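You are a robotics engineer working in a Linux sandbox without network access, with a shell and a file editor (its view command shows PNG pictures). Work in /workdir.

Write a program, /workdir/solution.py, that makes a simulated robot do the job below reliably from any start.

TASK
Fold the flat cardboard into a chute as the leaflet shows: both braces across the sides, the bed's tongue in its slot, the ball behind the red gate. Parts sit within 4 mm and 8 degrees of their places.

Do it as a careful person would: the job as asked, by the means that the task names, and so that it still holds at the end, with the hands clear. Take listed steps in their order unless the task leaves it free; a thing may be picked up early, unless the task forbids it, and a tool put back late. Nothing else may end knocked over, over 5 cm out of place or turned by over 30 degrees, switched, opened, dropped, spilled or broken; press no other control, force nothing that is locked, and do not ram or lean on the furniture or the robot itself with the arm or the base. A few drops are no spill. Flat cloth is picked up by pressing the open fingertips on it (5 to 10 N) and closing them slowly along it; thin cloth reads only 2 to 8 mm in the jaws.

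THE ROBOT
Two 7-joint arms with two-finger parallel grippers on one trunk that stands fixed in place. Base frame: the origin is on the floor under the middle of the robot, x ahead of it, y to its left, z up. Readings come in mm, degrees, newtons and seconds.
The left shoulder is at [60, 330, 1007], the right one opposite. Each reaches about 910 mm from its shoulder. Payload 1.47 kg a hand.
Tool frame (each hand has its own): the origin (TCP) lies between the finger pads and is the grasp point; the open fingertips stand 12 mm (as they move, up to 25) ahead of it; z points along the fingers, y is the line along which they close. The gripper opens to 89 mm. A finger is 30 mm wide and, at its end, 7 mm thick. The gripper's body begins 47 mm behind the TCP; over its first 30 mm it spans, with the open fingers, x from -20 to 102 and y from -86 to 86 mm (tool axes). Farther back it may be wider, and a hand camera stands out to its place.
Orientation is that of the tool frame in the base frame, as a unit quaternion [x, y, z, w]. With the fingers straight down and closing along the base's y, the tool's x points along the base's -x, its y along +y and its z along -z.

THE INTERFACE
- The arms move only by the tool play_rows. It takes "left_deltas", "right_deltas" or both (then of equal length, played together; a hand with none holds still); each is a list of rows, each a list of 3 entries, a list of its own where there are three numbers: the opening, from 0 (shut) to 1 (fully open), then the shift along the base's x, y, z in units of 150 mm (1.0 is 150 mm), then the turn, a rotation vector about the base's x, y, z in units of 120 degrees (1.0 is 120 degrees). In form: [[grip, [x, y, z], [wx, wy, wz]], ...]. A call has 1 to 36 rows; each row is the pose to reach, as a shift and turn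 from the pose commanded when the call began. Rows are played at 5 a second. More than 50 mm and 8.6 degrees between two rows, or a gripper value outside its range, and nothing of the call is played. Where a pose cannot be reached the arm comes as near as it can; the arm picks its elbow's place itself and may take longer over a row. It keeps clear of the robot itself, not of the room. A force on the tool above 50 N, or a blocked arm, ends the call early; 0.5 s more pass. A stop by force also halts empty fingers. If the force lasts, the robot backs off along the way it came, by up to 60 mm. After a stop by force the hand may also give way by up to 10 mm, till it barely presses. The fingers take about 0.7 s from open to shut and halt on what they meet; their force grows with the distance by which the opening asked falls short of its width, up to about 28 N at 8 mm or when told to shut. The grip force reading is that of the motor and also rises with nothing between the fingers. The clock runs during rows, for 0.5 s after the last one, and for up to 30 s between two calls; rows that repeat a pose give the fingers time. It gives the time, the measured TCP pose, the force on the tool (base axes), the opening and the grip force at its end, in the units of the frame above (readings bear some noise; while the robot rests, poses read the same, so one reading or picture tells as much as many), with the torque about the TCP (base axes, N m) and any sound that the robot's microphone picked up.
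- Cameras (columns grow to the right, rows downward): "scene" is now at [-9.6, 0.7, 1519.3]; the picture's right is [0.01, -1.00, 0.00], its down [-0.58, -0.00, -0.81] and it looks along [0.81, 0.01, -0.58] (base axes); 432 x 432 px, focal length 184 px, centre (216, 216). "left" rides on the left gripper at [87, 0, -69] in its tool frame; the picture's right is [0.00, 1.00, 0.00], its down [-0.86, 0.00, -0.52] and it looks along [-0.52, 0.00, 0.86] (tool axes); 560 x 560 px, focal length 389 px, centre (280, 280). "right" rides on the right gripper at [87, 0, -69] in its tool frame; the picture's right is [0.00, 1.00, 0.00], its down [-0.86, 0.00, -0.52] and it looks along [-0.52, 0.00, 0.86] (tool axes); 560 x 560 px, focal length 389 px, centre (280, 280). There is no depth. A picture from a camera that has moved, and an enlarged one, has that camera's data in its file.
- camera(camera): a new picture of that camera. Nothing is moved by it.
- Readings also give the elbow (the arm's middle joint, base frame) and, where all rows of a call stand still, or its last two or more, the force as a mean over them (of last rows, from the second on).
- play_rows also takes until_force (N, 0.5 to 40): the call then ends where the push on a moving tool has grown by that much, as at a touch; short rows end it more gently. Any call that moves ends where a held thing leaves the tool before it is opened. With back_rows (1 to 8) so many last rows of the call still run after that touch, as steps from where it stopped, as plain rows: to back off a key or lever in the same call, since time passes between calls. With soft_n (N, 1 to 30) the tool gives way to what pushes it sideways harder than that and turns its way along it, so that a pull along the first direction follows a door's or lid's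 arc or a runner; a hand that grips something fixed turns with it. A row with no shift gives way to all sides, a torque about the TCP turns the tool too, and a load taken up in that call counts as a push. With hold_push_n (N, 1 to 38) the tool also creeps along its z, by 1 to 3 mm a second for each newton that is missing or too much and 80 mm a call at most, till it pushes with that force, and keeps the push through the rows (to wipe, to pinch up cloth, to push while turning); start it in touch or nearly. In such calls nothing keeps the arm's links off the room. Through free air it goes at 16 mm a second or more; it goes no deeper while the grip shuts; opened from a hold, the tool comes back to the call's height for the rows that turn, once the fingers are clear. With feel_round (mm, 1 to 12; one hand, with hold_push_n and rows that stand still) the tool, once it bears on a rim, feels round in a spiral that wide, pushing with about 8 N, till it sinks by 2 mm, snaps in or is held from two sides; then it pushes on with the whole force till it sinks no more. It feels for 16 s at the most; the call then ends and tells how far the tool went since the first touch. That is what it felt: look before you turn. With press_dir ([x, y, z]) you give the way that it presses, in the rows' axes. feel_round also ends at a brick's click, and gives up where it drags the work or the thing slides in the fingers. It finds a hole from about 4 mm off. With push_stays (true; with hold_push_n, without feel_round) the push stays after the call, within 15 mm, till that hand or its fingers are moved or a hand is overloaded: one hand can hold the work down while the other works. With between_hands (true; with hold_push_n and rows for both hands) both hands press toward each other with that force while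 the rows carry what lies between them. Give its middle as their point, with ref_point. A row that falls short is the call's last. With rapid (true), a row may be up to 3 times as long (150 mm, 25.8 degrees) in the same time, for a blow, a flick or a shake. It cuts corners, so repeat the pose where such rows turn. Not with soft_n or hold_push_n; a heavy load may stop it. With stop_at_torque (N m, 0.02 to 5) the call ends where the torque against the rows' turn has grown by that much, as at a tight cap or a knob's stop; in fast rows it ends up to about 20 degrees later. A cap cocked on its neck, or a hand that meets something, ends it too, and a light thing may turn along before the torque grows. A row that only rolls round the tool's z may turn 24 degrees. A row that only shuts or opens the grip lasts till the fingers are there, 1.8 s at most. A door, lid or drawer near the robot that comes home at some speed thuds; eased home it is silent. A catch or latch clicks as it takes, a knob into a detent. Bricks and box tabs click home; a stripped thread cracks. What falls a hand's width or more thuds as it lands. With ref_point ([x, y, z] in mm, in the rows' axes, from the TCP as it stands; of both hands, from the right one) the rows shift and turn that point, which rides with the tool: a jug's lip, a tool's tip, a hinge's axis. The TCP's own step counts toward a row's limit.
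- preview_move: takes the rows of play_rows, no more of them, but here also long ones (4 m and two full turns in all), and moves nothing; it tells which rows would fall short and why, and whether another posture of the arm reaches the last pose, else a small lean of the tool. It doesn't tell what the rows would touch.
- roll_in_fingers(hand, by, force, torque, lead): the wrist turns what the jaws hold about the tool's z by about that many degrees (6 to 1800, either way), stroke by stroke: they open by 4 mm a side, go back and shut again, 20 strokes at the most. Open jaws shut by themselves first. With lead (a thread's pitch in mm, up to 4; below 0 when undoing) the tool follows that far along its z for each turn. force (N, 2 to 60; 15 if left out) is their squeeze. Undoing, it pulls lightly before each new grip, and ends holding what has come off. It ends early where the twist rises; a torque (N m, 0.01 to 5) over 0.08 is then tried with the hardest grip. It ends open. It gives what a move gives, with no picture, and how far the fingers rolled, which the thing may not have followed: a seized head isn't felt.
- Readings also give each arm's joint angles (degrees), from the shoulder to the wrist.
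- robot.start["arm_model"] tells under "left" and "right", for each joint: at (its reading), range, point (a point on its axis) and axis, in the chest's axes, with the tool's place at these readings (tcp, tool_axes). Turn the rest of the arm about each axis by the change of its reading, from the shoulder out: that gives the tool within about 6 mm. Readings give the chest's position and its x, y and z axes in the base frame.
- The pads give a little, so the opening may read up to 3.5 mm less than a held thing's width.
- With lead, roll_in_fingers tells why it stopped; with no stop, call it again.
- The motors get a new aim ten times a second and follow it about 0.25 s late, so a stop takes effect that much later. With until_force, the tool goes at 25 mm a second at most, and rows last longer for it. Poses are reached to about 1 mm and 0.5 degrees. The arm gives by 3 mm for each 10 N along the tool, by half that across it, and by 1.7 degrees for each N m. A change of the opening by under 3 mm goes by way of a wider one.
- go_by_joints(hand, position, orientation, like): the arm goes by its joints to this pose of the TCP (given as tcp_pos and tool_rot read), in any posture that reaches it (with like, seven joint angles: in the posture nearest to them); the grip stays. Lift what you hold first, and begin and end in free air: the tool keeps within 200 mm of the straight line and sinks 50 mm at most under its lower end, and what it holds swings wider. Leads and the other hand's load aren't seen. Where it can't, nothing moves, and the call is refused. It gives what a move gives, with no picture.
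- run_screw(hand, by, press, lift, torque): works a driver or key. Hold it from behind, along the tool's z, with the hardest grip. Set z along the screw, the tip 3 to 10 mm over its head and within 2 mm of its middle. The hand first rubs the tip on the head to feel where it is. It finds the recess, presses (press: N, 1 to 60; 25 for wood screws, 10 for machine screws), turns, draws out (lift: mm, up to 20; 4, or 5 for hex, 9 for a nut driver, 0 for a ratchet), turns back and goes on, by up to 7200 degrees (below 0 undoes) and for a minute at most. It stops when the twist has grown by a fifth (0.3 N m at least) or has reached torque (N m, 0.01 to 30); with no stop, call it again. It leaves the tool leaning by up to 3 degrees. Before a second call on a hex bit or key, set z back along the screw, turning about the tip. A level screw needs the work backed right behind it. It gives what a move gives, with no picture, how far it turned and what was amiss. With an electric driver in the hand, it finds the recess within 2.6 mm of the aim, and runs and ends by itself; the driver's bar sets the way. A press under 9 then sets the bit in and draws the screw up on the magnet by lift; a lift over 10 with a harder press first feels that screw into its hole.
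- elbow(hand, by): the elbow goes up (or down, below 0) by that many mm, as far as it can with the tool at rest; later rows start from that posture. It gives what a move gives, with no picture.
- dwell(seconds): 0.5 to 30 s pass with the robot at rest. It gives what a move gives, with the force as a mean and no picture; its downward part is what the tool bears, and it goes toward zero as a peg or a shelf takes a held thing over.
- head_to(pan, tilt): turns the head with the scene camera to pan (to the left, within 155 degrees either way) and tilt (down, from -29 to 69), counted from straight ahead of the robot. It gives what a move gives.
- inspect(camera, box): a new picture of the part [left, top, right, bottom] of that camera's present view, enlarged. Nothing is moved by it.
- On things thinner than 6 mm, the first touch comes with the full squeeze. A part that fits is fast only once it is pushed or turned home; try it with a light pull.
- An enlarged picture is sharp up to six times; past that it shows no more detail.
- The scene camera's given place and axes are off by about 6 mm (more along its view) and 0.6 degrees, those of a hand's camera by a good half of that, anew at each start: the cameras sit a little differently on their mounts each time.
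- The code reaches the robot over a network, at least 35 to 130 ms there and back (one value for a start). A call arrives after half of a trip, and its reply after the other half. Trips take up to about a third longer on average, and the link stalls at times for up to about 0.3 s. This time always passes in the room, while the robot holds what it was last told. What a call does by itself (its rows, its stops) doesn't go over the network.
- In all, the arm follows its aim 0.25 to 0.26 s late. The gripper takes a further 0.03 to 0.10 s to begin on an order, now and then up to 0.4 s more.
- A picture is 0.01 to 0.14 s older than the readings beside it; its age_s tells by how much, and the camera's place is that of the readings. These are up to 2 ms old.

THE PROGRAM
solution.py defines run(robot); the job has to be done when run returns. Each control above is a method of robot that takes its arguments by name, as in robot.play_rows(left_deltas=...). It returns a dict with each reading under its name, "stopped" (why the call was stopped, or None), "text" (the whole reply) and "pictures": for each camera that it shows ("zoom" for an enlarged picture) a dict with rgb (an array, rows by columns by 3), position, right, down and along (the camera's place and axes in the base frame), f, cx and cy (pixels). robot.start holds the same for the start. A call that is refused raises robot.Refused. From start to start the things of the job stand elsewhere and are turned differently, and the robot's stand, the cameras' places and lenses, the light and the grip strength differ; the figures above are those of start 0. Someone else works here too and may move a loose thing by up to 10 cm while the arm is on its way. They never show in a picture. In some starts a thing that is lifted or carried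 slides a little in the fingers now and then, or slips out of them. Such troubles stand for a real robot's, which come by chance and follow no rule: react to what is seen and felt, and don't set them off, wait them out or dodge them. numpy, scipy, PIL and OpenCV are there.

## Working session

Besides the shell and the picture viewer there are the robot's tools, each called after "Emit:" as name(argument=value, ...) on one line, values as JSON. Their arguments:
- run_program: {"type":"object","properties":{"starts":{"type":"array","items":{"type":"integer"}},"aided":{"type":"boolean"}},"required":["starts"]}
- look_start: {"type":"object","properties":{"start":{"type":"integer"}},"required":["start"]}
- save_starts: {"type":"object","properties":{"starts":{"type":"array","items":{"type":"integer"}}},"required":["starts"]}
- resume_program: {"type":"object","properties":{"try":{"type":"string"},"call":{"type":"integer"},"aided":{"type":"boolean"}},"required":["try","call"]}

Start 0 reads:
time: 0.0
left_tcp_pos: [416.8, 201.2, 1012.3]
left_tool_rot: [0.0, 1.0, 0.0, 0.0]
left_wrist_force: [0.3, -0.8, 0.1]
left_ft_torque: [0.0, -0.01, 0.01]
left_width: 88.6
left_gripper_force: 0.1
left_joint angles: [38.0, -19.7, -15.9, 128.5, -5.6, 70.6, -155.1]
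left_elbow: [26.6, 373.3, 1299.8]
right_tcp_pos: [451.0, -104.5, 1022.3]
right_tool_rot: [0.0, 1.0, 0.0, 0.0]
right_wrist_force: [-0.6, -0.1, 0.5]
right_ft_torque: [0.01, 0.01, -0.02]
right_width: 88.8
right_gripper_force: 0.0
right_joint angles: [27.2, -5.2, 2.6, 113.6, 0.2, 71.6, -150.2]
right_elbow: [84.0, -318.0, 1304.4]
chest position: [0.3, -0.0, 1007.0]
chest axes: [[1.0, 0.0, 0.0], [0.0, 1.0, 0.0], [0.0, 0.0, 1.0]]
head pan, tilt: [0.4, 35.8]
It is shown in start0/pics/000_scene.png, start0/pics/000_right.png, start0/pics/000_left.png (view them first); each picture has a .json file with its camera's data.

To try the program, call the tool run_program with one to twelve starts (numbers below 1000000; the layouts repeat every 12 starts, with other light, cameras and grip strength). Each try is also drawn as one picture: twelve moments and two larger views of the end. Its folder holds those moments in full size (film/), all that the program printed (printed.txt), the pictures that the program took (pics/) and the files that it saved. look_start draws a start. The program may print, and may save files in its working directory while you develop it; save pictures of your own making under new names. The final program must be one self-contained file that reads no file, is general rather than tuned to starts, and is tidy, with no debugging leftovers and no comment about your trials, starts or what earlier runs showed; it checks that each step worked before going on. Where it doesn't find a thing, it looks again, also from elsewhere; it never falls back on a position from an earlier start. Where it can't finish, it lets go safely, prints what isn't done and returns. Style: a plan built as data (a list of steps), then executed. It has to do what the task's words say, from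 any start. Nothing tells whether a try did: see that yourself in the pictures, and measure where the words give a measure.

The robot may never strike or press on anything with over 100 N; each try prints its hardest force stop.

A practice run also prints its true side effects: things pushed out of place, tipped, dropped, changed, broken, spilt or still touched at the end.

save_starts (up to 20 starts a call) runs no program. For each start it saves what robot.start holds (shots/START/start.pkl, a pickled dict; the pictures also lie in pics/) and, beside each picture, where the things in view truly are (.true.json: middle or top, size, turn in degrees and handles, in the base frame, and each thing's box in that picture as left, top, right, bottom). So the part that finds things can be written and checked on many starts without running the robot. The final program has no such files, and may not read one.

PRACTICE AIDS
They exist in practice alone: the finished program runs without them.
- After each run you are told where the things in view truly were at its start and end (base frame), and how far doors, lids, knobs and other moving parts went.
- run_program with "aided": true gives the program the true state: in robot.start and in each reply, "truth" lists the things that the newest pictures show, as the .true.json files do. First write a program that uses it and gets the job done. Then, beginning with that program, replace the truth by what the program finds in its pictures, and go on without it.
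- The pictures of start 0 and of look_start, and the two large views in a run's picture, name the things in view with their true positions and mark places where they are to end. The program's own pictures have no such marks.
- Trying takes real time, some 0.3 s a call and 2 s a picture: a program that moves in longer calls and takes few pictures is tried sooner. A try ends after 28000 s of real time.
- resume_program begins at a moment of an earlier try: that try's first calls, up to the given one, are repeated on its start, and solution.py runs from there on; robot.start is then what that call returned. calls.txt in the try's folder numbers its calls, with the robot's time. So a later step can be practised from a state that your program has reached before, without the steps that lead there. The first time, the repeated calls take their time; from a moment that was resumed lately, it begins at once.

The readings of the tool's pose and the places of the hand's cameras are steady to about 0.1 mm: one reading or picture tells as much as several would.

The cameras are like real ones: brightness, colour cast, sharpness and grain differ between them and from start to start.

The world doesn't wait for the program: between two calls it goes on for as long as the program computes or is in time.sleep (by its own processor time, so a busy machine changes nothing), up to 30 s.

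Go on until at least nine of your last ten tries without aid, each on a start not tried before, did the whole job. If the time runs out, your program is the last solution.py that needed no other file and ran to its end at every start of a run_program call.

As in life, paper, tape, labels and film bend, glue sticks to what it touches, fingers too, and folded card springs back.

```bash
cd /workdir; ls -laR . | head -50; cat start0/pics/*.json; nproc; free -g; python3 -V
```

```text
.:
total 16
drwxr-xr-x  4 agent agent 4096 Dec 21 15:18 .
drwxr-xr-x 22 root  root  4096 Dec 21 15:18 ..
drwxr-xr-x  2 agent agent 4096 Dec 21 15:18 pics
drwxr-xr-x  3 agent agent 4096 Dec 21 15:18 start0

./pics:
total 8
drwxr-xr-x 2 agent agent 4096 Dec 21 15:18 .
drwxr-xr-x 4 agent agent 4096 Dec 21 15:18 ..

./start0:
total 12
drwxr-xr-x 3 agent agent 4096 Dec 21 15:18 .
drwxr-xr-x 4 agent agent 4096 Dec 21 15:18 ..
drwxr-xr-x 2 agent agent 4096 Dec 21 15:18 pics

./start0/pics:
total 952
drwxr-xr-x 2 agent agent   4096 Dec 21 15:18 .
drwxr-xr-x 3 agent agent   4096 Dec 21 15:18 ..
-rw-r--r-- 1 agent agent    191 Jan  1  1970 000_left.json
-rw-r--r-- 1 agent agent 372854 Jan  1  1970 000_left.png
-rw-r--r-- 1 agent agent    196 Jan  1  1970 000_right.json
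-rw-r--r-- 1 agent agent 356467 Jan  1  1970 000_right.png
-rw-r--r-- 1 agent agent    190 Jan  1  1970 000_scene.json
-rw-r--r-- 1 agent agent 216424 Jan  1  1970 000_scene.png
{"position": [329.3, 202.4, 1082.5], "right": [0.0005, 1.0, 0.0], "down": [0.8565, -0.0005, 0.5161], "along": [0.5161, -0.0003, -0.8565], "f": 389.3, "cx": 280.0, "cy": 280.0, "age_s": 0.039}{"position": [364.4, -104.7, 1092.5], "right": [0.0002, 1.0, -0.0001], "down": [0.8565, -0.0001, 0.5162], "along": [0.5162, -0.0002, -0.8565], "f": 389.3, "cx": 280.0, "cy": 280.0, "age_s": 0.042}{"position": [-9.6, 0.7, 1519.3], "right": [0.0066, -1.0, 0.0], "down": [-0.5845, -0.0038, -0.8114], "along": [0.8114, 0.0053, -0.5845], "f": 183.8, "cx": 216.0, "cy": 216.0, "age_s": 0.043}2
               total        used        free      shared  buff/cache   available
Mem:               3           0           3           0           0           3
Swap:              0           0           0
Python 3.13.15
```

View /workdir/start0/pics/000_scene.png

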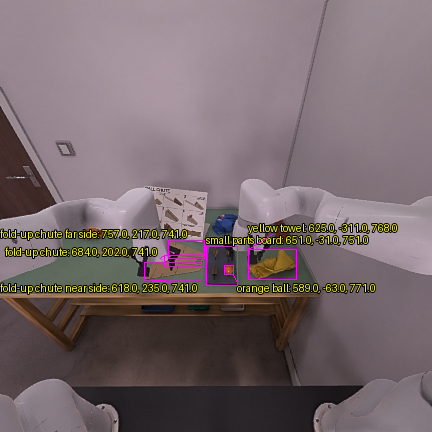

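View /workdir/start0/pics/000_right.png

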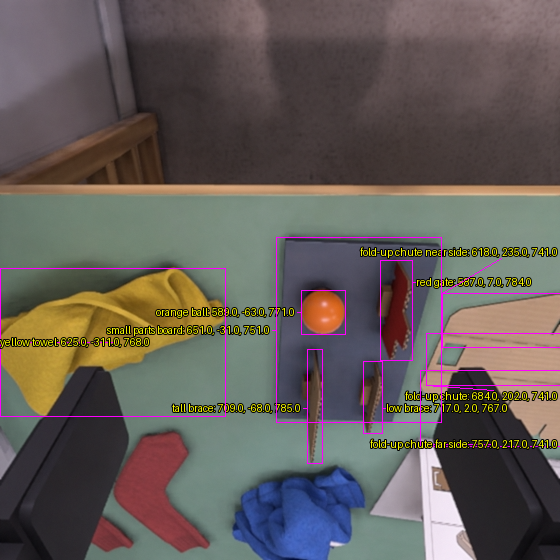

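View /workdir/start0/pics/000_left.png

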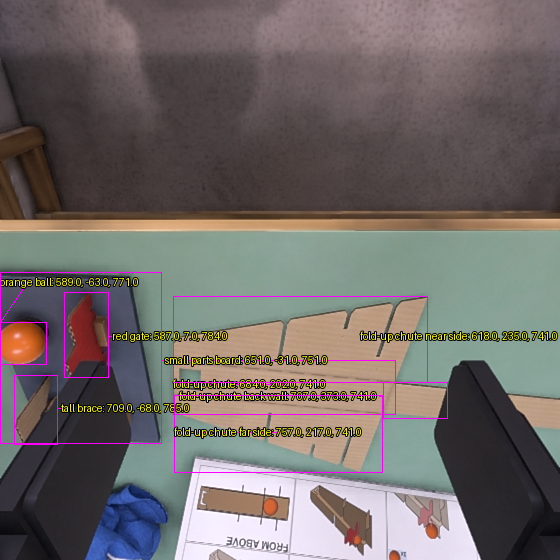

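Emit:
save_starts(starts=[0,1,2,3,4,5,6,7,8,9,10,11])

```text
shots/0: start.pkl, pics/000_scene.true.json, pics/000_right.true.json, pics/000_left.true.json
shots/1: start.pkl, pics/000_scene.true.json, pics/000_right.true.json, pics/000_left.true.json
shots/2: start.pkl, pics/000_scene.true.json, pics/000_right.true.json, pics/000_left.true.json
shots/3: start.pkl, pics/000_scene.true.json, pics/000_right.true.json, pics/000_left.true.json
shots/4: start.pkl, pics/000_scene.true.json, pics/000_right.true.json, pics/000_left.true.json
shots/5: start.pkl, pics/000_scene.true.json, pics/000_right.true.json, pics/000_left.true.json
shots/6: start.pkl, pics/000_scene.true.json, pics/000_right.true.json, pics/000_left.true.json
shots/7: start.pkl, pics/000_scene.true.json, pics/000_right.true.json, pics/000_left.true.json
shots/8: start.pkl, pics/000_scene.true.json, pics/000_right.true.json, pics/000_left.true.json
shots/9: start.pkl, pics/000_scene.true.json, pics/000_right.true.json, pics/000_left.true.json
shots/10: start.pkl, pics/000_scene.true.json, pics/000_right.true.json, pics/000_left.true.json
shots/11: start.pkl, pics/000_scene.true.json, pics/000_right.true.json, pics/000_left.true.json
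```

```bash
cd /workdir; ls shots/0/pics; cat shots/0/pics/*.true.json; python3 -c "
import pickle
s=pickle.load(open('shots/0/start.pkl','rb'))
for k,v in s.items():
    if k!='pictures': print(k,':',v)
print(s['pictures'].keys(), s['pictures']['left'].keys())
"
```

```text
000_left.json
000_left.png
000_left.true.json
000_right.json
000_right.png
000_right.true.json
000_scene.json
000_scene.png
000_scene.true.json
{"time_s": 0.0, "things": [{"name": "fold-up chute", "centre": [684.0, 202.0, 741.0], "size": [260.0, 56.0, 3.0], "yaw": -98.0, "tilt": 0, "foot_top_z": [740.0, 743.0], "box": [173, 360, 395, 414]}, {"name": "tall brace", "centre": [709.0, -68.0, 785.0], "size": [112.0, 3.0, 67.0], "yaw": -2.0, "tilt": 0, "foot_top_z": [752.0, 819.0], "box": [14, 375, 57, 444]}, {"name": "low brace", "centre": [717.0, 2.0, 767.0], "size": [92.0, 3.0, 30.0], "yaw": -2.0, "tilt": 0, "foot_top_z": [752.0, 782.0]}, {"name": "red gate", "centre": [587.0, 7.0, 784.0], "size": [92.0, 3.0, 65.0], "yaw": -2.0, "tilt": 0, "foot_top_z": [752.0, 817.0], "box": [64, 292, 108, 377]}, {"name": "orange ball", "centre": [589.0, -63.0, 771.0], "size": [43.0, 43.0, 43.0], "yaw": -92.0, "tilt": 0, "foot_top_z": [750.0, 793.0], "box": [0, 322, 46, 364]}, {"name": "fold-up chute near side", "centre": [618.0, 235.0, 741.0], "handles": [[562.0, 349.0, 741.0]], "moves": "turns", "axis": [0.13, 0.99, 0.0], "pivot": [657.0, 206.0, 741.0], "now": 0.0, "shut_open": [90.0, 0.0], "box": [173, 296, 427, 382]}, {"name": "small parts board", "centre": [651.0, -31.0, 751.0], "size": [150.0, 250.0, 22.0], "yaw": -92.0, "tilt": 0, "foot_top_z": [740.0, 762.0], "box": [0, 272, 161, 443]}, {"name": "yellow towel", "centre": [625.0, -311.0, 768.0], "corners": [[682.0, -416.0, 748.0], [610.0, -165.0, 749.0], [554.0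, -210.0, 748.0], [608.0, -400.0, 777.0]], "top_z": 824.0}, {"name": "fold-up chute back wall", "centre": [707.0, 373.0, 741.0], "moves": "turns", "axis": [0.99, -0.13, 0.0], "pivot": [702.0, 331.0, 741.0], "now": -0.0, "shut_open": [90.0, 0.0], "box": [383, 382, 447, 418]}, {"name": "fold-up chute far side", "centre": [757.0, 217.0, 741.0], "handles": [[841.0, 312.0, 741.0]], "moves": "turns", "axis": [-0.13, -0.99, 0.0], "pivot": [712.0, 198.0, 741.0], "now": 0.0, "shut_open": [90.0, 0.0], "box": [174, 395, 382, 472]}]}{"time_s": 0.0, "things": [{"name": "fold-up chute", "centre": [684.0, 202.0, 741.0], "size": [260.0, 56.0, 3.0], "yaw": -98.0, "tilt": 0, "foot_top_z": [740.0, 743.0], "box": [426, 333, 560, 385]}, {"name": "tall brace", "centre": [709.0, -68.0, 785.0], "size": [112.0, 3.0, 67.0], "yaw": -2.0, "tilt": 0, "foot_top_z": [752.0, 819.0], "box": [307, 349, 322, 463]}, {"name": "low brace", "centre": [717.0, 2.0, 767.0], "size": [92.0, 3.0, 30.0], "yaw": -2.0, "tilt": 0, "foot_top_z": [752.0, 782.0], "box": [363, 361, 382, 433]}, {"name": "red gate", "centre": [587.0, 7.0, 784.0], "size": [92.0, 3.0, 65.0], "yaw": -2.0, "tilt": 0, "foot_top_z": [752.0, 817.0], "box": [380, 260, 412, 360]}, {"name": "orange ball", "centre": [589.0, -63.0, 771.0], "size": [43.0, 43.0, 43.0], "yaw": -92.0, "tilt": 0, "foot_top_z": [750.0, 793.0], "box": [301, 290, 345, 334]}, {"name": "fold-up chute near side", "centre": [618.0, 235.0, 741.0], "handles": [[562.0, 349.0, 741.0]], "moves": "turns", "axis": [0.13, 0.99, 0.0], "pivot": [657.0, 206.0, 741.0], "now": 0.0, "shut_open": [90.0, 0.0], "box": [442, 293, 560, 347]}, {"name": "small parts board", "centre": [651.0, -31.0, 751.0], "size": [150.0, 250.0, 22.0], "yaw": -92.0, "tilt": 0, "foot_top_z": [740.0, 762.0], "box": [276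, 237, 441, 422]}, {"name": "yellow towel", "centre": [625.0, -311.0, 768.0], "corners": [[682.0, -416.0, 748.0], [610.0, -165.0, 749.0], [554.0, -210.0, 748.0], [608.0, -400.0, 777.0]], "top_z": 824.0, "box": [0, 268, 225, 416]}, {"name": "fold-up chute back wall", "centre": [707.0, 373.0, 741.0], "moves": "turns", "axis": [0.99, -0.13, 0.0], "pivot": [702.0, 331.0, 741.0], "now": -0.0, "shut_open": [90.0, 0.0]}, {"name": "fold-up chute far side", "centre": [757.0, 217.0, 741.0], "handles": [[841.0, 312.0, 741.0]], "moves": "turns", "axis": [-0.13, -0.99, 0.0], "pivot": [712.0, 198.0, 741.0], "now": 0.0, "shut_open": [90.0, 0.0], "box": [420, 370, 560, 446]}]}{"time_s": 0.0, "things": [{"name": "fold-up chute", "centre": [684.0, 202.0, 741.0], "size": [260.0, 56.0, 3.0], "yaw": -98.0, "tilt": 0, "foot_top_z": [740.0, 743.0], "box": [164, 255, 203, 266]}, {"name": "tall brace", "centre": [709.0, -68.0, 785.0], "size": [112.0, 3.0, 67.0], "yaw": -2.0, "tilt": 0, "foot_top_z": [752.0, 819.0]}, {"name": "low brace", "centre": [717.0, 2.0, 767.0], "size": [92.0, 3.0, 30.0], "yaw": -2.0, "tilt": 0, "foot_top_z": [752.0, 782.0]}, {"name": "red gate", "centre": [587.0, 7.0, 784.0], "size": [92.0, 3.0, 65.0], "yaw": -2.0, "tilt": 0, "foot_top_z": [752.0, 817.0]}, {"name": "orange ball", "centre": [589.0, -63.0, 771.0], "size": [43.0, 43.0, 43.0], "yaw": -92.0, "tilt": 0, "foot_top_z": [750.0, 793.0], "box": [224, 265, 233, 274]}, {"name": "fold-up chute near side", "centre": [618.0, 235.0, 741.0], "handles": [[562.0, 349.0, 741.0]], "moves": "turns", "axis": [0.13, 0.99, 0.0], "pivot": [657.0, 206.0, 741.0], "now": 0.0, "shut_open": [90.0, 0.0], "box": [144, 262, 201, 280]}, {"name": "small parts board", "centre": [651.0, -31.0, 751.0], "size": [150.0, 250.0, 22.0], "yaw": -92.0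, "tilt": 0, "foot_top_z": [740.0, 762.0], "box": [206, 246, 237, 285]}, {"name": "yellow towel", "centre": [625.0, -311.0, 768.0], "corners": [[682.0, -416.0, 748.0], [610.0, -165.0, 749.0], [554.0, -210.0, 748.0], [608.0, -400.0, 777.0]], "top_z": 824.0, "box": [248, 249, 296, 279]}, {"name": "fold-up chute back wall", "centre": [707.0, 373.0, 741.0], "moves": "turns", "axis": [0.99, -0.13, 0.0], "pivot": [702.0, 331.0, 741.0], "now": -0.0, "shut_open": [90.0, 0.0]}, {"name": "fold-up chute far side", "centre": [757.0, 217.0, 741.0], "handles": [[841.0, 312.0, 741.0]], "moves": "turns", "axis": [-0.13, -0.99, 0.0], "pivot": [712.0, 198.0, 741.0], "now": 0.0, "shut_open": [90.0, 0.0], "box": [168, 240, 204, 258]}]}stopped : None
text : time: 0.0
left_tcp_pos: [416.8, 201.2, 1012.3]
left_tool_rot: [0.0, 1.0, 0.0, 0.0]
left_wrist_force: [0.3, -0.8, 0.1]
left_ft_torque: [0.0, -0.01, 0.01]
left_width: 88.6
left_gripper_force: 0.1
left_joint angles: [38.0, -19.7, -15.9, 128.5, -5.6, 70.6, -155.1]
left_elbow: [26.6, 373.3, 1299.8]
right_tcp_pos: [451.0, -104.5, 1022.3]
right_tool_rot: [0.0, 1.0, 0.0, 0.0]
right_wrist_force: [-0.6, -0.1, 0.5]
right_ft_torque: [0.01, 0.01, -0.02]
right_width: 88.8
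right_gripper_force: 0.0
right_joint angles: [27.2, -5.2, 2.6, 113.6, 0.2, 71.6, -150.2]
right_elbow: [84.0, -318.0, 1304.4]
chest position: [0.3, -0.0, 1007.0]
chest axes: [[1.0, 0.0, 0.0], [0.0, 1.0, 0.0], [0.0, 0.0, 1.0]]
head pan, tilt: [0.4, 35.8]
time : 0.0
left_tcp_pos : [416.8, 201.2, 1012.3]
left_tool_rot : [0.0, 1.0, 0.0, 0.0]
left_wrist_force : [0.3, -0.8, 0.1]
left_ft_torque : [0.0, -0.01, 0.01]
left_width : 88.6
left_gripper_force : 0.1
left_joint angles : [38.0, -19.7, -15.9, 128.5, -5.6, 70.6, -155.1]
left_elbow : [26.6, 373.3, 1299.8]
right_tcp_pos : [451.0, -104.5, 1022.3]
right_tool_rot : [0.0, 1.0, 0.0, 0.0]
right_wrist_force : [-0.6, -0.1, 0.5]
right_ft_torque : [0.01, 0.01, -0.02]
right_width : 88.8
right_gripper_force : 0.0
right_joint angles : [27.2, -5.2, 2.6, 113.6, 0.2, 71.6, -150.2]
right_elbow : [84.0, -318.0, 1304.4]
chest position : [0.3, -0.0, 1007.0]
chest axes : [[1.0, 0.0, 0.0], [0.0, 1.0, 0.0], [0.0, 0.0, 1.0]]
head pan, tilt : [0.4, 35.8]
arm_model : {'left': {'at': [38.01, -19.74, -15.89, 128.5, -5.63, 70.63, -155.12], 'range': [[-175.0, 175.0], [-116.0, 118.0], [-175.0, 175.0], [-3.0, 181.0], [-175.0, 175.0], [-95.0, 178.0], [-175.0, 175.0]], 'point': [[60.0, 330.0, 0.0], [60.0, 330.0, 0.0], [-18.0, 390.9, 275.8], [28.3, 373.0, 292.8], [347.8, 233.2, 252.0], [347.8, 233.2, 252.0], [416.8, 201.2, 155.0]], 'axis': [[0.0, 0.0, -1.0], [0.6158, 0.7879, 0.0], [0.2661, -0.208, -0.9412], [0.3893, 0.9165, -0.0925], [-0.8558, 0.3969, 0.3318], [0.4208, 0.9072, 0.0], [0.0, -0.0001, 1.0]], 'slides': [False, False, False, False, False, False, False], 'tcp': [416.8, 201.2, 5.2], 'tool_axes': [[-1.0, 0.0, 0.0], [0.0, 1.0, 0.0001], [0.0, 0.0001, -1.0]]}, 'right': {'at': [27.23, -5.2, 2.64, 113.56, 0.25, 71.63, -150.22], 'range': [[-175.0, 175.0], [-116.0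, 118.0], [-175.0, 175.0], [-3.0, 181.0], [-175.0, 175.0], [-95.0, 178.0], [-175.0, 175.0]], 'point': [[60.0, -330.0, 0.0], [60.0, -330.0, 0.0], [36.4, -342.1, 291.8], [81.7, -316.1, 296.5], [384.9, -142.2, 262.2], [384.9, -142.2, 262.2], [450.9, -104.5, 165.2]], 'axis': [[0.0, 0.0, 1.0], [-0.4575, 0.8892, 0.0], [-0.0805, -0.0414, 0.9959], [-0.4979, 0.8673, -0.0042], [0.8237, 0.4714, -0.3151], [-0.4967, 0.8679, -0.0001], [0.0001, 0.0, -1.0]], 'slides': [False, False, False, False, False, False, False], 'tcp': [450.9, -104.5, 15.4], 'tool_axes': [[-1.0, 0.0, -0.0001], [0.0, 1.0, 0.0], [0.0001, 0.0, -1.0]]}}
dict_keys(['scene', 'right', 'left']) dict_keys(['position', 'right', 'down', 'along', 'f', 'cx', 'cy', 'age_s', 'rgb'])
```

```bash
cd /workdir; python3 -c "
from PIL import Image
W=Image.new('RGB',(432*4,432*3))
for i in range(12):
    W.paste(Image.open(f'shots/{i}/pics/000_scene.png'),(432*(i%4),432*(i//4)))
W.save('m_scene.png')
for c in ['left','right']:
  W=Image.new('RGB',(480*4,480*3))
  for i in range(12):
    W.paste(Image.open(f'shots/{i}/pics/000_{c}.png').resize((480,480)),(480*(i%4),480*(i//4)))
  W.save(f'm_{c}.png')
"; pip list 2>/dev/null
```

```text
(no output)
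```

View /workdir/m_scene.png

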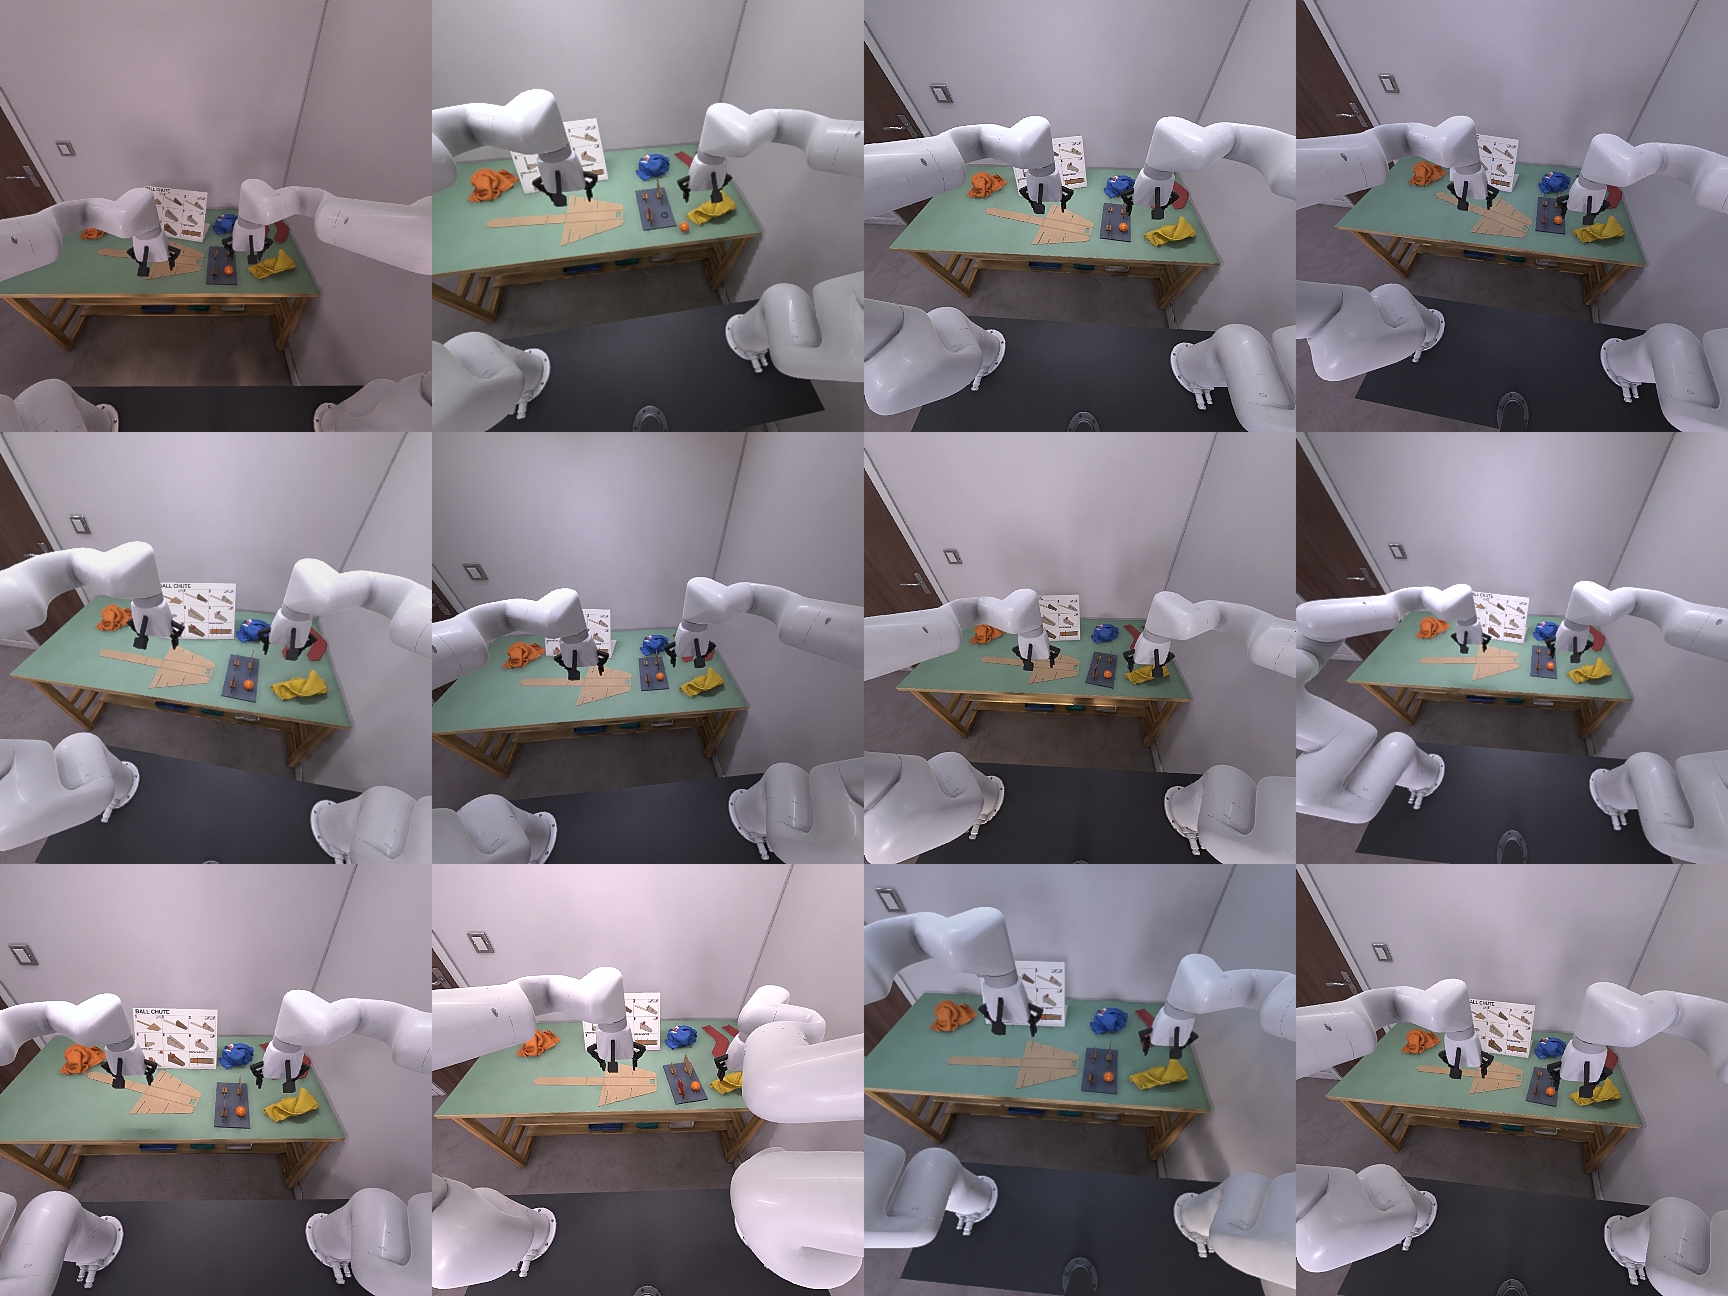

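View /workdir/m_left.png

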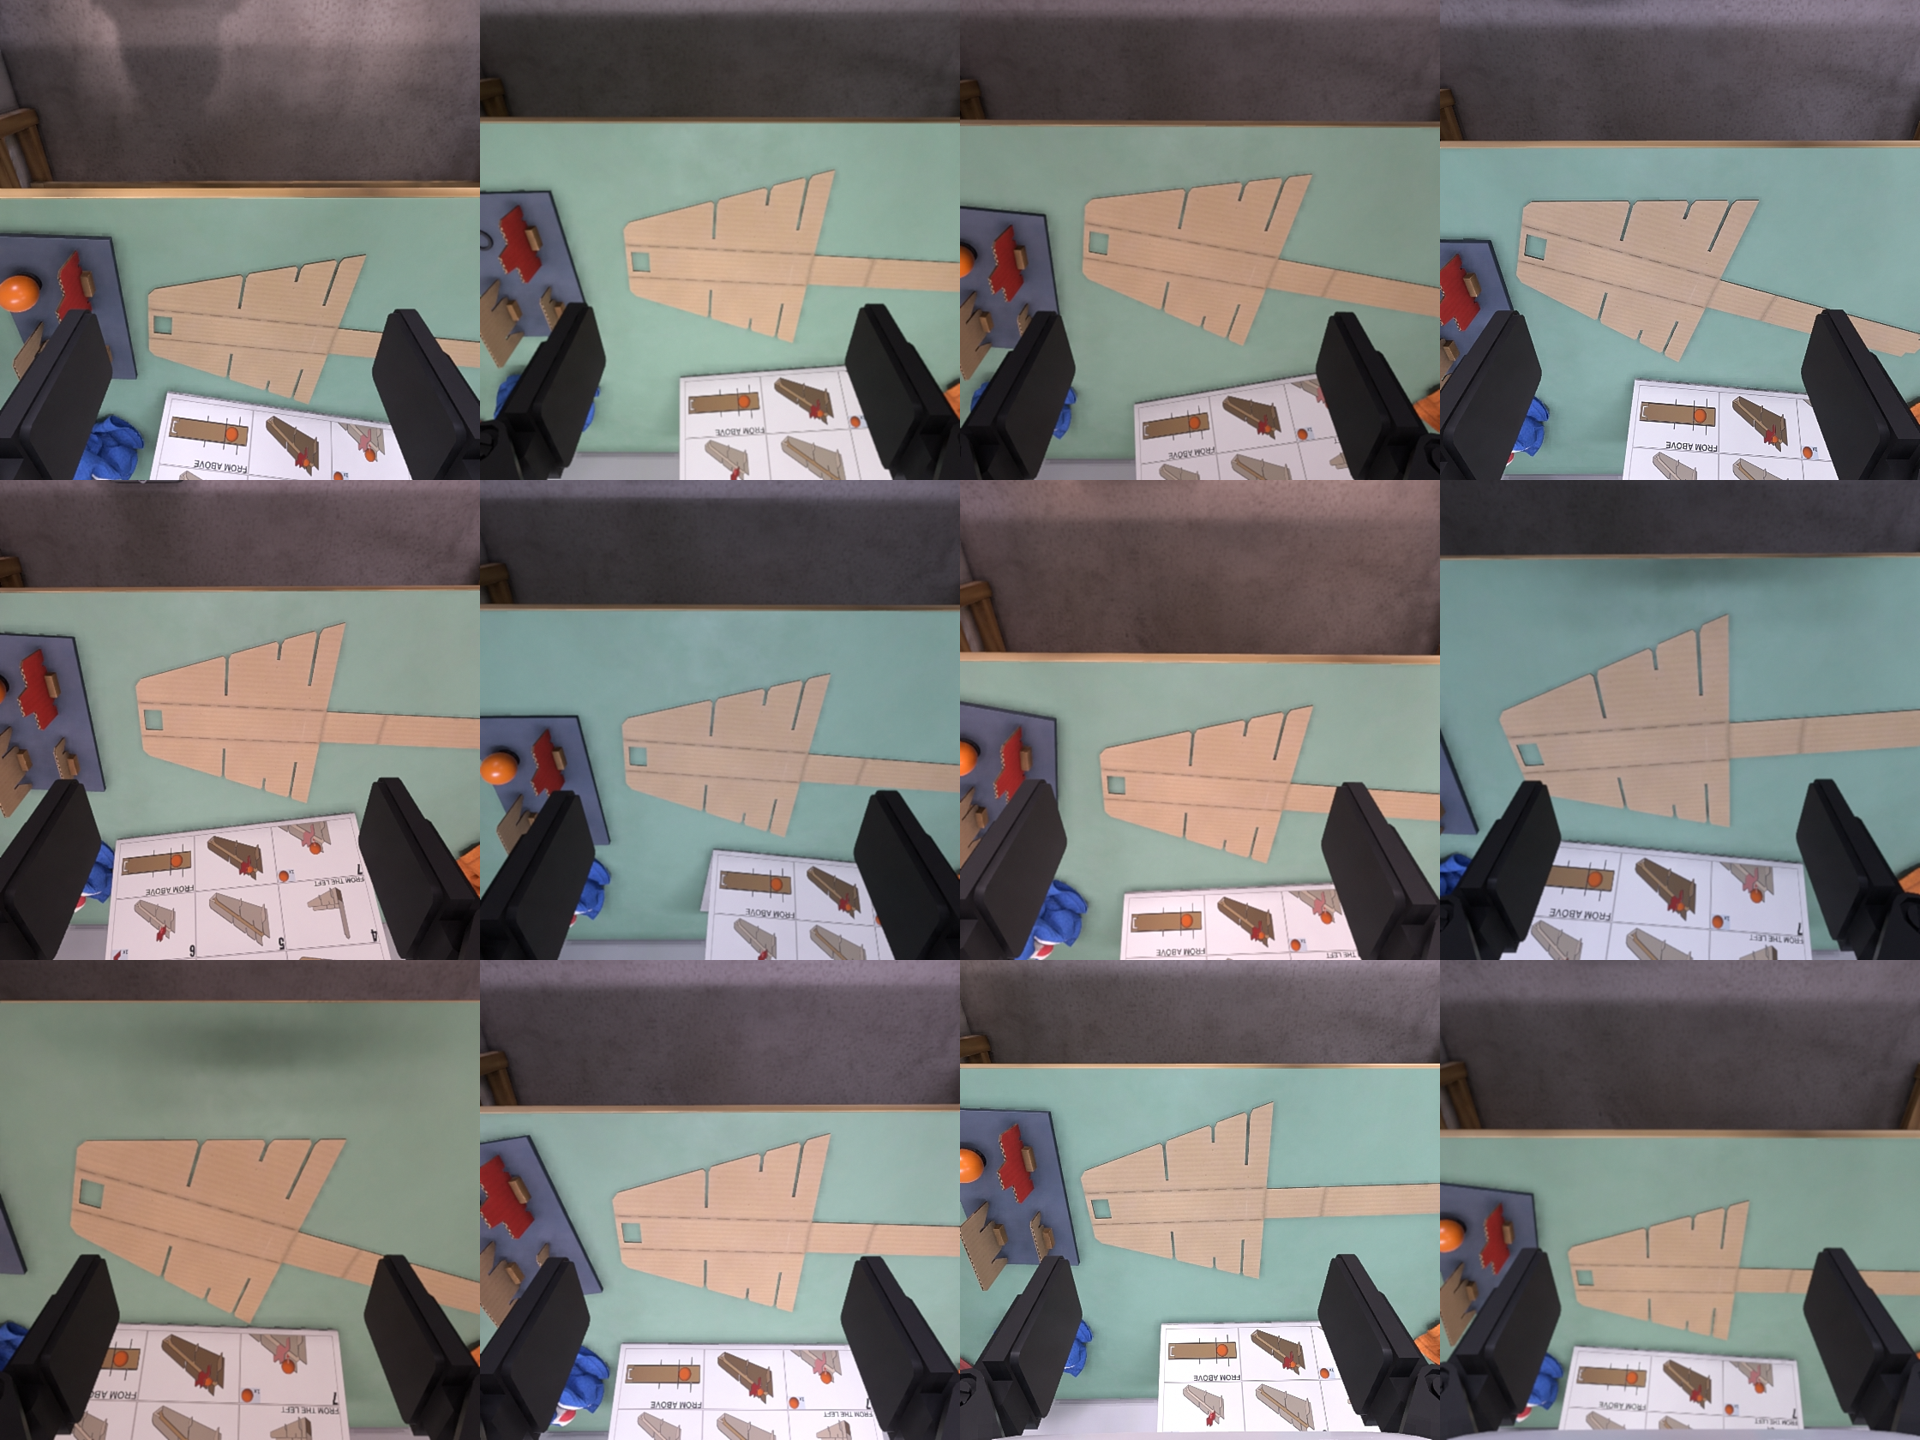

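```bash
cd /workdir; cat > tr.py <<'E'
import json,glob,pickle
def truth(i):
    T={}
    for f in glob.glob(f'shots/{i}/pics/*.true.json'):
        for t in json.load(open(f))['things']: T[t['name']]=t
    return T
if __name__=='__main__':
  for i in range(12):
    T=truth(i); s=pickle.load(open(f'shots/{i}/start.pkl','rb'))
    print('---',i,s['left_tcp_pos'],s['right_tcp_pos'],s['chest position'])
    for k in sorted(T):
        t=T[k]; print('  ',k,t['centre'],t.get('size',''),t.get('yaw',''),t.get('handles',''),t.get('pivot',''),t.get('foot_top_z',''))
E
python3 tr.py
```

```text
--- 0 [416.8, 201.2, 1012.3] [451.0, -104.5, 1022.3] [0.3, -0.0, 1007.0]
   fold-up chute [684.0, 202.0, 741.0] [260.0, 56.0, 3.0] -98.0   [740.0, 743.0]
   fold-up chute back wall [707.0, 373.0, 741.0]    [702.0, 331.0, 741.0] 
   fold-up chute far side [757.0, 217.0, 741.0]   [[841.0, 312.0, 741.0]] [712.0, 198.0, 741.0] 
   fold-up chute near side [618.0, 235.0, 741.0]   [[562.0, 349.0, 741.0]] [657.0, 206.0, 741.0] 
   low brace [717.0, 2.0, 767.0] [92.0, 3.0, 30.0] -2.0   [752.0, 782.0]
   orange ball [589.0, -63.0, 771.0] [43.0, 43.0, 43.0] -92.0   [750.0, 793.0]
   red gate [587.0, 7.0, 784.0] [92.0, 3.0, 65.0] -2.0   [752.0, 817.0]
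   small parts board [651.0, -31.0, 751.0] [150.0, 250.0, 22.0] -92.0   [740.0, 762.0]
   tall brace [709.0, -68.0, 785.0] [112.0, 3.0, 67.0] -2.0   [752.0, 819.0]
   yellow towel [625.0, -311.0, 768.0]     
--- 1 [437.8, 150.1, 1054.0] [437.3, -248.1, 1004.8] [-0.0, 0.1, 1007.0]
   fold-up chute [626.0, 145.0, 741.0] [260.0, 56.0, 3.0] -93.0   [740.0, 743.0]
   fold-up chute back wall [636.0, 317.0, 741.0]    [633.0, 275.0, 741.0] 
   fold-up chute far side [697.0, 166.0, 741.0]   [[774.0, 267.0, 741.0]] [654.0, 143.0, 741.0] 
   fold-up chute near side [557.0, 174.0, 741.0]   [[492.0, 283.0, 741.0]] [598.0, 147.0, 741.0] 
   low brace [702.0, -99.0, 767.0] [92.0, 3.0, 30.0] 1.0   [752.0, 782.0]
   orange ball [492.0, -241.0, 761.0] [43.0, 43.0, 43.0] 120.0   [728.0, 795.0]
   red gate [572.0, -102.0, 784.0] [92.0, 3.0, 65.0] 1.0   [752.0, 817.0]
   small parts board [638.0, -136.0, 751.0] [150.0, 250.0, 22.0] -89.0   [740.0, 762.0]
   tall brace [699.0, -169.0, 785.0] [112.0, 3.0, 67.0] 1.0   [752.0, 819.0]
   yellow towel [575.0, -411.0, 768.0]     
--- 2 [439.5, 144.8, 1047.8] [430.1, -171.7, 1054.0] [0.0, 0.1, 1007.2]
   fold-up chute [604.0, 121.0, 741.0] [260.0, 56.0, 3.0] -102.0   [740.0, 743.0]
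   fold-up chute back wall [639.0, 290.0, 741.0]    [630.0, 248.0, 741.0] 
   fold-up chute far side [677.0, 131.0, 741.0]   [[768.0, 219.0, 741.0]] [631.0, 115.0, 741.0] 
   fold-up chute near side [540.0, 159.0, 741.0]   [[492.0, 277.0, 741.0]] [576.0, 127.0, 741.0] 
   low brace [723.0, -108.0, 767.0] [92.0, 3.0, 30.0] -6.0   [752.0, 782.0]
   orange ball [591.0, -164.0, 771.0] [43.0, 43.0, 43.0] -96.0   [750.0, 793.0]
   red gate [594.0, -94.0, 784.0] [92.0, 3.0, 65.0] -6.0   [752.0, 817.0]
   small parts board [655.0, -136.0, 751.0] [150.0, 250.0, 22.0] -96.0   [740.0, 762.0]
   tall brace [710.0, -177.0, 785.0] [112.0, 3.0, 67.0] -6.0   [752.0, 819.0]
   yellow towel [575.0, -411.0, 768.0]     
--- 3 [415.0, 204.6, 1036.0] [435.4, -157.1, 1006.7] [0.1, 0.1, 1007.2]
   fold-up chute [591.0, 131.0, 741.0] [260.0, 56.0, 3.0] -109.0   [740.0, 743.0]
   fold-up chute back wall [646.0, 294.0, 741.0]    [633.0, 254.0, 741.0] 
   fold-up chute far side [665.0, 132.0, 741.0]   [[766.0, 209.0, 741.0]] [618.0, 122.0, 741.0] 
   fold-up chute near side [533.0, 176.0, 741.0]   [[499.0, 299.0, 741.0]] [565.0, 140.0, 741.0] 
   low brace [735.0, -70.0, 767.0] [92.0, 3.0, 30.0] -1.0   [752.0, 782.0]
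   orange ball [609.0, -139.0, 771.0] [43.0, 43.0, 43.0] -95.0   [739.0, 804.0]
   red gate [605.0, -69.0, 784.0] [92.0, 3.0, 65.0] -1.0   [752.0, 817.0]
   small parts board [670.0, -104.0, 751.0] [150.0, 250.0, 22.0] -91.0   [740.0, 762.0]
   tall brace [729.0, -140.0, 785.0] [112.0, 3.0, 67.0] -1.0   [752.0, 819.0]
   yellow towel [575.0, -361.0, 768.0]     
--- 4 [391.3, 247.3, 1078.1] [443.0, -133.9, 1050.2] [0.1, -0.0, 1007.1]
   fold-up chute [558.0, 240.0, 741.0] [260.0, 56.0, 3.0] -93.0   [740.0, 743.0]
   fold-up chute back wall [568.0, 413.0, 741.0]    [566.0, 370.0, 741.0] 
   fold-up chute far side [629.0, 261.0, 741.0]   [[706.0, 362.0, 741.0]] [586.0, 239.0, 741.0] 
   fold-up chute near side [490.0, 269.0, 741.0]   [[425.0, 378.0, 741.0]] [530.0, 242.0, 741.0] 
   low brace [620.0, -1.0, 767.0] [92.0, 3.0, 30.0] -3.0   [752.0, 782.0]
   orange ball [491.0, -64.0, 771.0] [43.0, 43.0, 43.0] -93.0   [750.0, 793.0]
   red gate [490.0, 6.0, 784.0] [92.0, 3.0, 65.0] -3.0   [752.0, 817.0]
   small parts board [553.0, -33.0, 751.0] [150.0, 250.0, 22.0] -93.0   [740.0, 762.0]
   tall brace [611.0, -71.0, 785.0] [112.0, 3.0, 67.0] -3.0   [752.0, 819.0]
   yellow towel [525.0, -311.0, 768.0]     
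--- 5 [428.7, 174.0, 1059.3] [427.9, -176.2, 1077.7] [0.0, -0.0, 1006.9]
   fold-up chute [643.0, 167.0, 741.0] [260.0, 56.0, 3.0] -95.0   [740.0, 743.0]
   fold-up chute back wall [658.0, 339.0, 741.0]    [655.0, 297.0, 741.0] 
   fold-up chute far side [715.0, 186.0, 741.0]   [[795.0, 284.0, 741.0]] [671.0, 165.0, 741.0] 
   fold-up chute near side [576.0, 198.0, 741.0]   [[514.0, 309.0, 741.0]] [615.0, 170.0, 741.0] 
   low brace [756.0, -52.0, 767.0] [92.0, 3.0, 30.0] 0.0   [752.0, 782.0]
   orange ball [631.0, -123.0, 771.0] [43.0, 43.0, 43.0] -90.0   [750.0, 793.0]
   red gate [626.0, -53.0, 784.0] [92.0, 3.0, 65.0] 0.0   [752.0, 817.0]
   small parts board [691.0, -88.0, 751.0] [150.0, 250.0, 22.0] -90.0   [740.0, 762.0]
   tall brace [751.0, -122.0, 785.0] [112.0, 3.0, 67.0] 0.0   [752.0, 819.0]
   yellow towel [575.0, -361.0, 768.0]     
--- 6 [426.2, 180.6, 1026.9] [412.7, -209.6, 1031.4] [0.0, 0.0, 1006.9]
   fold-up chute [671.0, 174.0, 741.0] [260.0, 56.0, 3.0] -95.0   [740.0, 743.0]
   fold-up chute back wall [685.0, 346.0, 741.0]    [682.0, 303.0, 741.0] 
   fold-up chute far side [743.0, 193.0, 741.0]   [[822.0, 292.0, 741.0]] [699.0, 172.0, 741.0] 
   fold-up chute near side [604.0, 204.0, 741.0]   [[541.0, 315.0, 741.0]] [643.0, 176.0, 741.0] 
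   low brace [732.0, -74.0, 767.0] [92.0, 3.0, 30.0] -12.0   [752.0, 782.0]
   orange ball [596.0, -118.0, 771.0] [43.0, 43.0, 43.0] -102.0   [750.0, 793.0]
   red gate [605.0, -48.0, 784.0] [92.0, 3.0, 65.0] -12.0   [752.0, 817.0]
   small parts board [662.0, -96.0, 751.0] [150.0, 250.0, 22.0] -102.0   [740.0, 762.0]
   tall brace [713.0, -142.0, 785.0] [112.0, 3.0, 67.0] -12.0   [752.0, 819.0]
   yellow towel [625.0, -361.0, 768.0]     
--- 7 [488.6, 215.7, 991.7] [431.4, -168.0, 1038.5] [-0.2, -0.1, 1007.0]
   fold-up chute [637.0, 144.0, 741.0] [260.0, 56.0, 3.0] -86.0   [740.0, 743.0]
   fold-up chute back wall [624.0, 317.0, 741.0]    [628.0, 274.0, 741.0] 
   fold-up chute far side [705.0, 174.0, 741.0]   [[768.0, 285.0, 741.0]] [665.0, 147.0, 741.0] 
   fold-up chute long bed [611.0, 486.0, 741.0]   [[602.0, 612.0, 741.0]] [621.0, 359.0, 741.0] 
   fold-up chute near side [566.0, 164.0, 741.0]   [[487.0, 263.0, 741.0]] [610.0, 142.0, 741.0] 
   low brace [721.0, -109.0, 767.0] [92.0, 3.0, 30.0] -3.0   [752.0, 782.0]
   orange ball [592.0, -171.0, 771.0] [43.0, 43.0, 43.0] -93.0   [750.0, 793.0]
   red gate [591.0, -101.0, 784.0] [92.0, 3.0, 65.0] -3.0   [752.0, 817.0]
   small parts board [654.0, -140.0, 751.0] [150.0, 250.0, 22.0] -93.0   [740.0, 762.0]
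   tall brace [712.0, -179.0, 785.0] [112.0, 3.0, 67.0] -3.0   [752.0, 819.0]
   yellow towel [575.0, -411.0, 768.0]     
--- 8 [464.1, 264.7, 994.3] [422.1, -189.8, 1022.0] [0.3, -0.1, 1007.0]
   fold-up chute [601.0, 202.0, 741.0] [260.0, 56.0, 3.0] -109.0   [740.0, 743.0]
   fold-up chute back wall [656.0, 365.0, 741.0]    [643.0, 325.0, 741.0] 
   fold-up chute far side [676.0, 203.0, 741.0]   [[777.0, 280.0, 741.0]] [628.0, 193.0, 741.0] 
   fold-up chute long bed [711.0, 526.0, 741.0]   [[751.0, 646.0, 741.0]] [670.0, 405.0, 741.0] 
   fold-up chute near side [543.0, 247.0, 741.0]   [[509.0, 370.0, 741.0]] [575.0, 210.0, 741.0] 
   low brace [621.0, -50.0, 767.0] [92.0, 3.0, 30.0] -4.0   [752.0, 782.0]
   orange ball [492.0, -113.0, 771.0] [43.0, 43.0, 43.0] -94.0   [750.0, 793.0]
   red gate [491.0, -42.0, 784.0] [92.0, 3.0, 65.0] -4.0   [752.0, 817.0]
   small parts board [554.0, -81.0, 751.0] [150.0, 250.0, 22.0] -94.0   [740.0, 762.0]
   tall brace [612.0, -120.0, 785.0] [112.0, 3.0, 67.0] -4.0   [752.0, 819.0]
   yellow towel [525.0, -361.0, 768.0]     
--- 9 [456.6, 75.2, 1037.5] [438.3, -304.8, 999.0] [-0.0, -0.1, 1007.0]
   fold-up chute [649.0, 67.0, 741.0] [260.0, 56.0, 3.0] -92.0   [740.0, 743.0]
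   fold-up chute back wall [655.0, 240.0, 741.0]    [654.0, 197.0, 741.0] 
   fold-up chute far side [720.0, 89.0, 741.0]   [[795.0, 192.0, 741.0]] [677.0, 66.0, 741.0] 
   fold-up chute near side [580.0, 95.0, 741.0]   [[513.0, 203.0, 741.0]] [621.0, 69.0, 741.0] 
   low brace [699.0, -150.0, 767.0] [92.0, 3.0, 30.0] 9.0   [752.0, 782.0]
   orange ball [587.0, -239.0, 771.0] [43.0, 43.0, 43.0] -81.0   [750.0, 793.0]
   red gate [571.0, -171.0, 784.0] [92.0, 3.0, 65.0] 9.0   [752.0, 817.0]
   small parts board [641.0, -195.0, 751.0] [150.0, 250.0, 22.0] -81.0   [740.0, 762.0]
   tall brace [705.0, -220.0, 785.0] [112.0, 3.0, 67.0] 9.0   [752.0, 819.0]
   yellow towel [625.0, -461.0, 768.0]     
--- 10 [449.0, 224.4, 1082.2] [481.3, -215.7, 998.0] [-0.1, 0.0, 1007.0]
   fold-up chute [623.0, 193.0, 741.0] [260.0, 56.0, 3.0] -88.0   [740.0, 743.0]
   fold-up chute back wall [617.0, 365.0, 741.0]    [619.0, 323.0, 741.0] 
   fold-up chute far side [692.0, 219.0, 741.0]   [[759.0, 327.0, 741.0]] [651.0, 193.0, 741.0] 
   fold-up chute near side [552.0, 215.0, 741.0]   [[478.0, 318.0, 741.0]] [595.0, 192.0, 741.0] 
   low brace [670.0, -7.0, 767.0] [92.0, 3.0, 30.0] -2.0   [752.0, 782.0]
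   orange ball [542.0, -72.0, 771.0] [43.0, 43.0, 43.0] -92.0   [750.0, 793.0]
   red gate [540.0, -2.0, 784.0] [92.0, 3.0, 65.0] -2.0   [752.0, 817.0]
   small parts board [603.0, -39.0, 751.0] [150.0, 250.0, 22.0] -92.0   [740.0, 762.0]
   tall brace [662.0, -77.0, 785.0] [112.0, 3.0, 67.0] -2.0   [752.0, 819.0]
   yellow towel [575.0, -311.0, 768.0]     
--- 11 [417.5, 199.5, 1056.8] [369.7, -128.9, 1080.5] [0.1, -0.2, 1007.1]
   fold-up chute [716.0, 161.0, 741.0] [260.0, 56.0, 3.0] -91.0   [740.0, 743.0]
   fold-up chute near side [647.0, 187.0, 741.0]   [[578.0, 294.0, 741.0]] [688.0, 161.0, 741.0] 
   low brace [741.0, -63.0, 767.0] [92.0, 3.0, 30.0] -8.0   [752.0, 782.0]
   orange ball [608.0, -115.0, 771.0] [43.0, 43.0, 43.0] -98.0   [750.0, 793.0]
   red gate [613.0, -45.0, 784.0] [92.0, 3.0, 65.0] -8.0   [752.0, 817.0]
   tall brace [726.0, -132.0, 785.0] [112.0, 3.0, 67.0] -8.0   [752.0, 819.0]
```

```bash
cd /workdir; cat > lib.py <<'E'
import numpy as np, math
from scipy.spatial.transform import Rotation as Rot
DOWN=Rot.from_quat([0,1,0,0]).as_matrix()
def Rz(a): return Rot.from_euler('z',a,degrees=True).as_matrix()
def Ry(a): return Rot.from_euler('y',a,degrees=True).as_matrix()
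def Rx(a): return Rot.from_euler('x',a,degrees=True).as_matrix()
class Arms:
    def __init__(s,robot):
        s.r=robot; s.last=robot.start
        s.p={h:np.array(robot.start[h+'_tcp_pos'],float) for h in('left','right')}
        s.R={h:Rot.from_quat(robot.start[h+'_tool_rot']).as_matrix() for h in('left','right')}
        s.g={h:min(1,robot.start[h+'_width']/88.7) for h in('left','right')}
    def move(s,h,p=None,R=None,g=None,step=40,astep=8,hold=0,**kw):
        p0,R0=s.p[h],s.R[h]
        p=p0 if p is None else np.array(p,float); R=R0 if R is None else R
        if g is not None: s.g[h]=g
        rv=Rot.from_matrix(R@R0.T).as_rotvec(degrees=True)
        n=max(1,math.ceil(max(np.linalg.norm(p-p0)/step,np.linalg.norm(rv)/astep)))
        k=0
        fr=[(i+1)/n for i in range(n)]+[1]*hold
        b=0
        while fr:
            c,fr=fr[:36],fr[36:]
            rows=[[s.g[h],list((p-p0)*(f-b)/150),list(rv*(f-b)/120)] for f in c]
            b=c[-1]
            s.last=s.r.play_rows(**{h+'_deltas':rows},**kw)
            if s.last['stopped']:
                print('STOP',s.last['stopped'])
                s.p[h]=np.array(s.last[h+'_tcp_pos'],float); s.R[h]=Rot.from_quat(s.last[h+'_tool_rot']).as_matrix()
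                return s.last
        s.p[h],s.R[h]=p,R
        return s.last
E
cat > solution.py <<'E'
import sys; sys.path.insert(0,'/workdir')
from lib import *
def run(robot):
    A=Arms(robot)
    r=A.move('left',[450,520,1050])
    print(r['text'], r.keys())
    r=robot.camera(camera='scene'); print(r['text'])
    robot.inspect(camera='scene',box=[125,135,225,215])
    robot.inspect(camera='scene',box=[125,135,175,175])
    A.move('left',[520,230,950])
    robot.camera(camera='left')
    robot.inspect(camera='left',box=[80,100,480,500])
    A.move('right',[470,-80,880])
    robot.camera(camera='right')
    print(robot.inspect(camera='right',box=[140,100,420,380])['text'])
E
```

```text
(no output)
```

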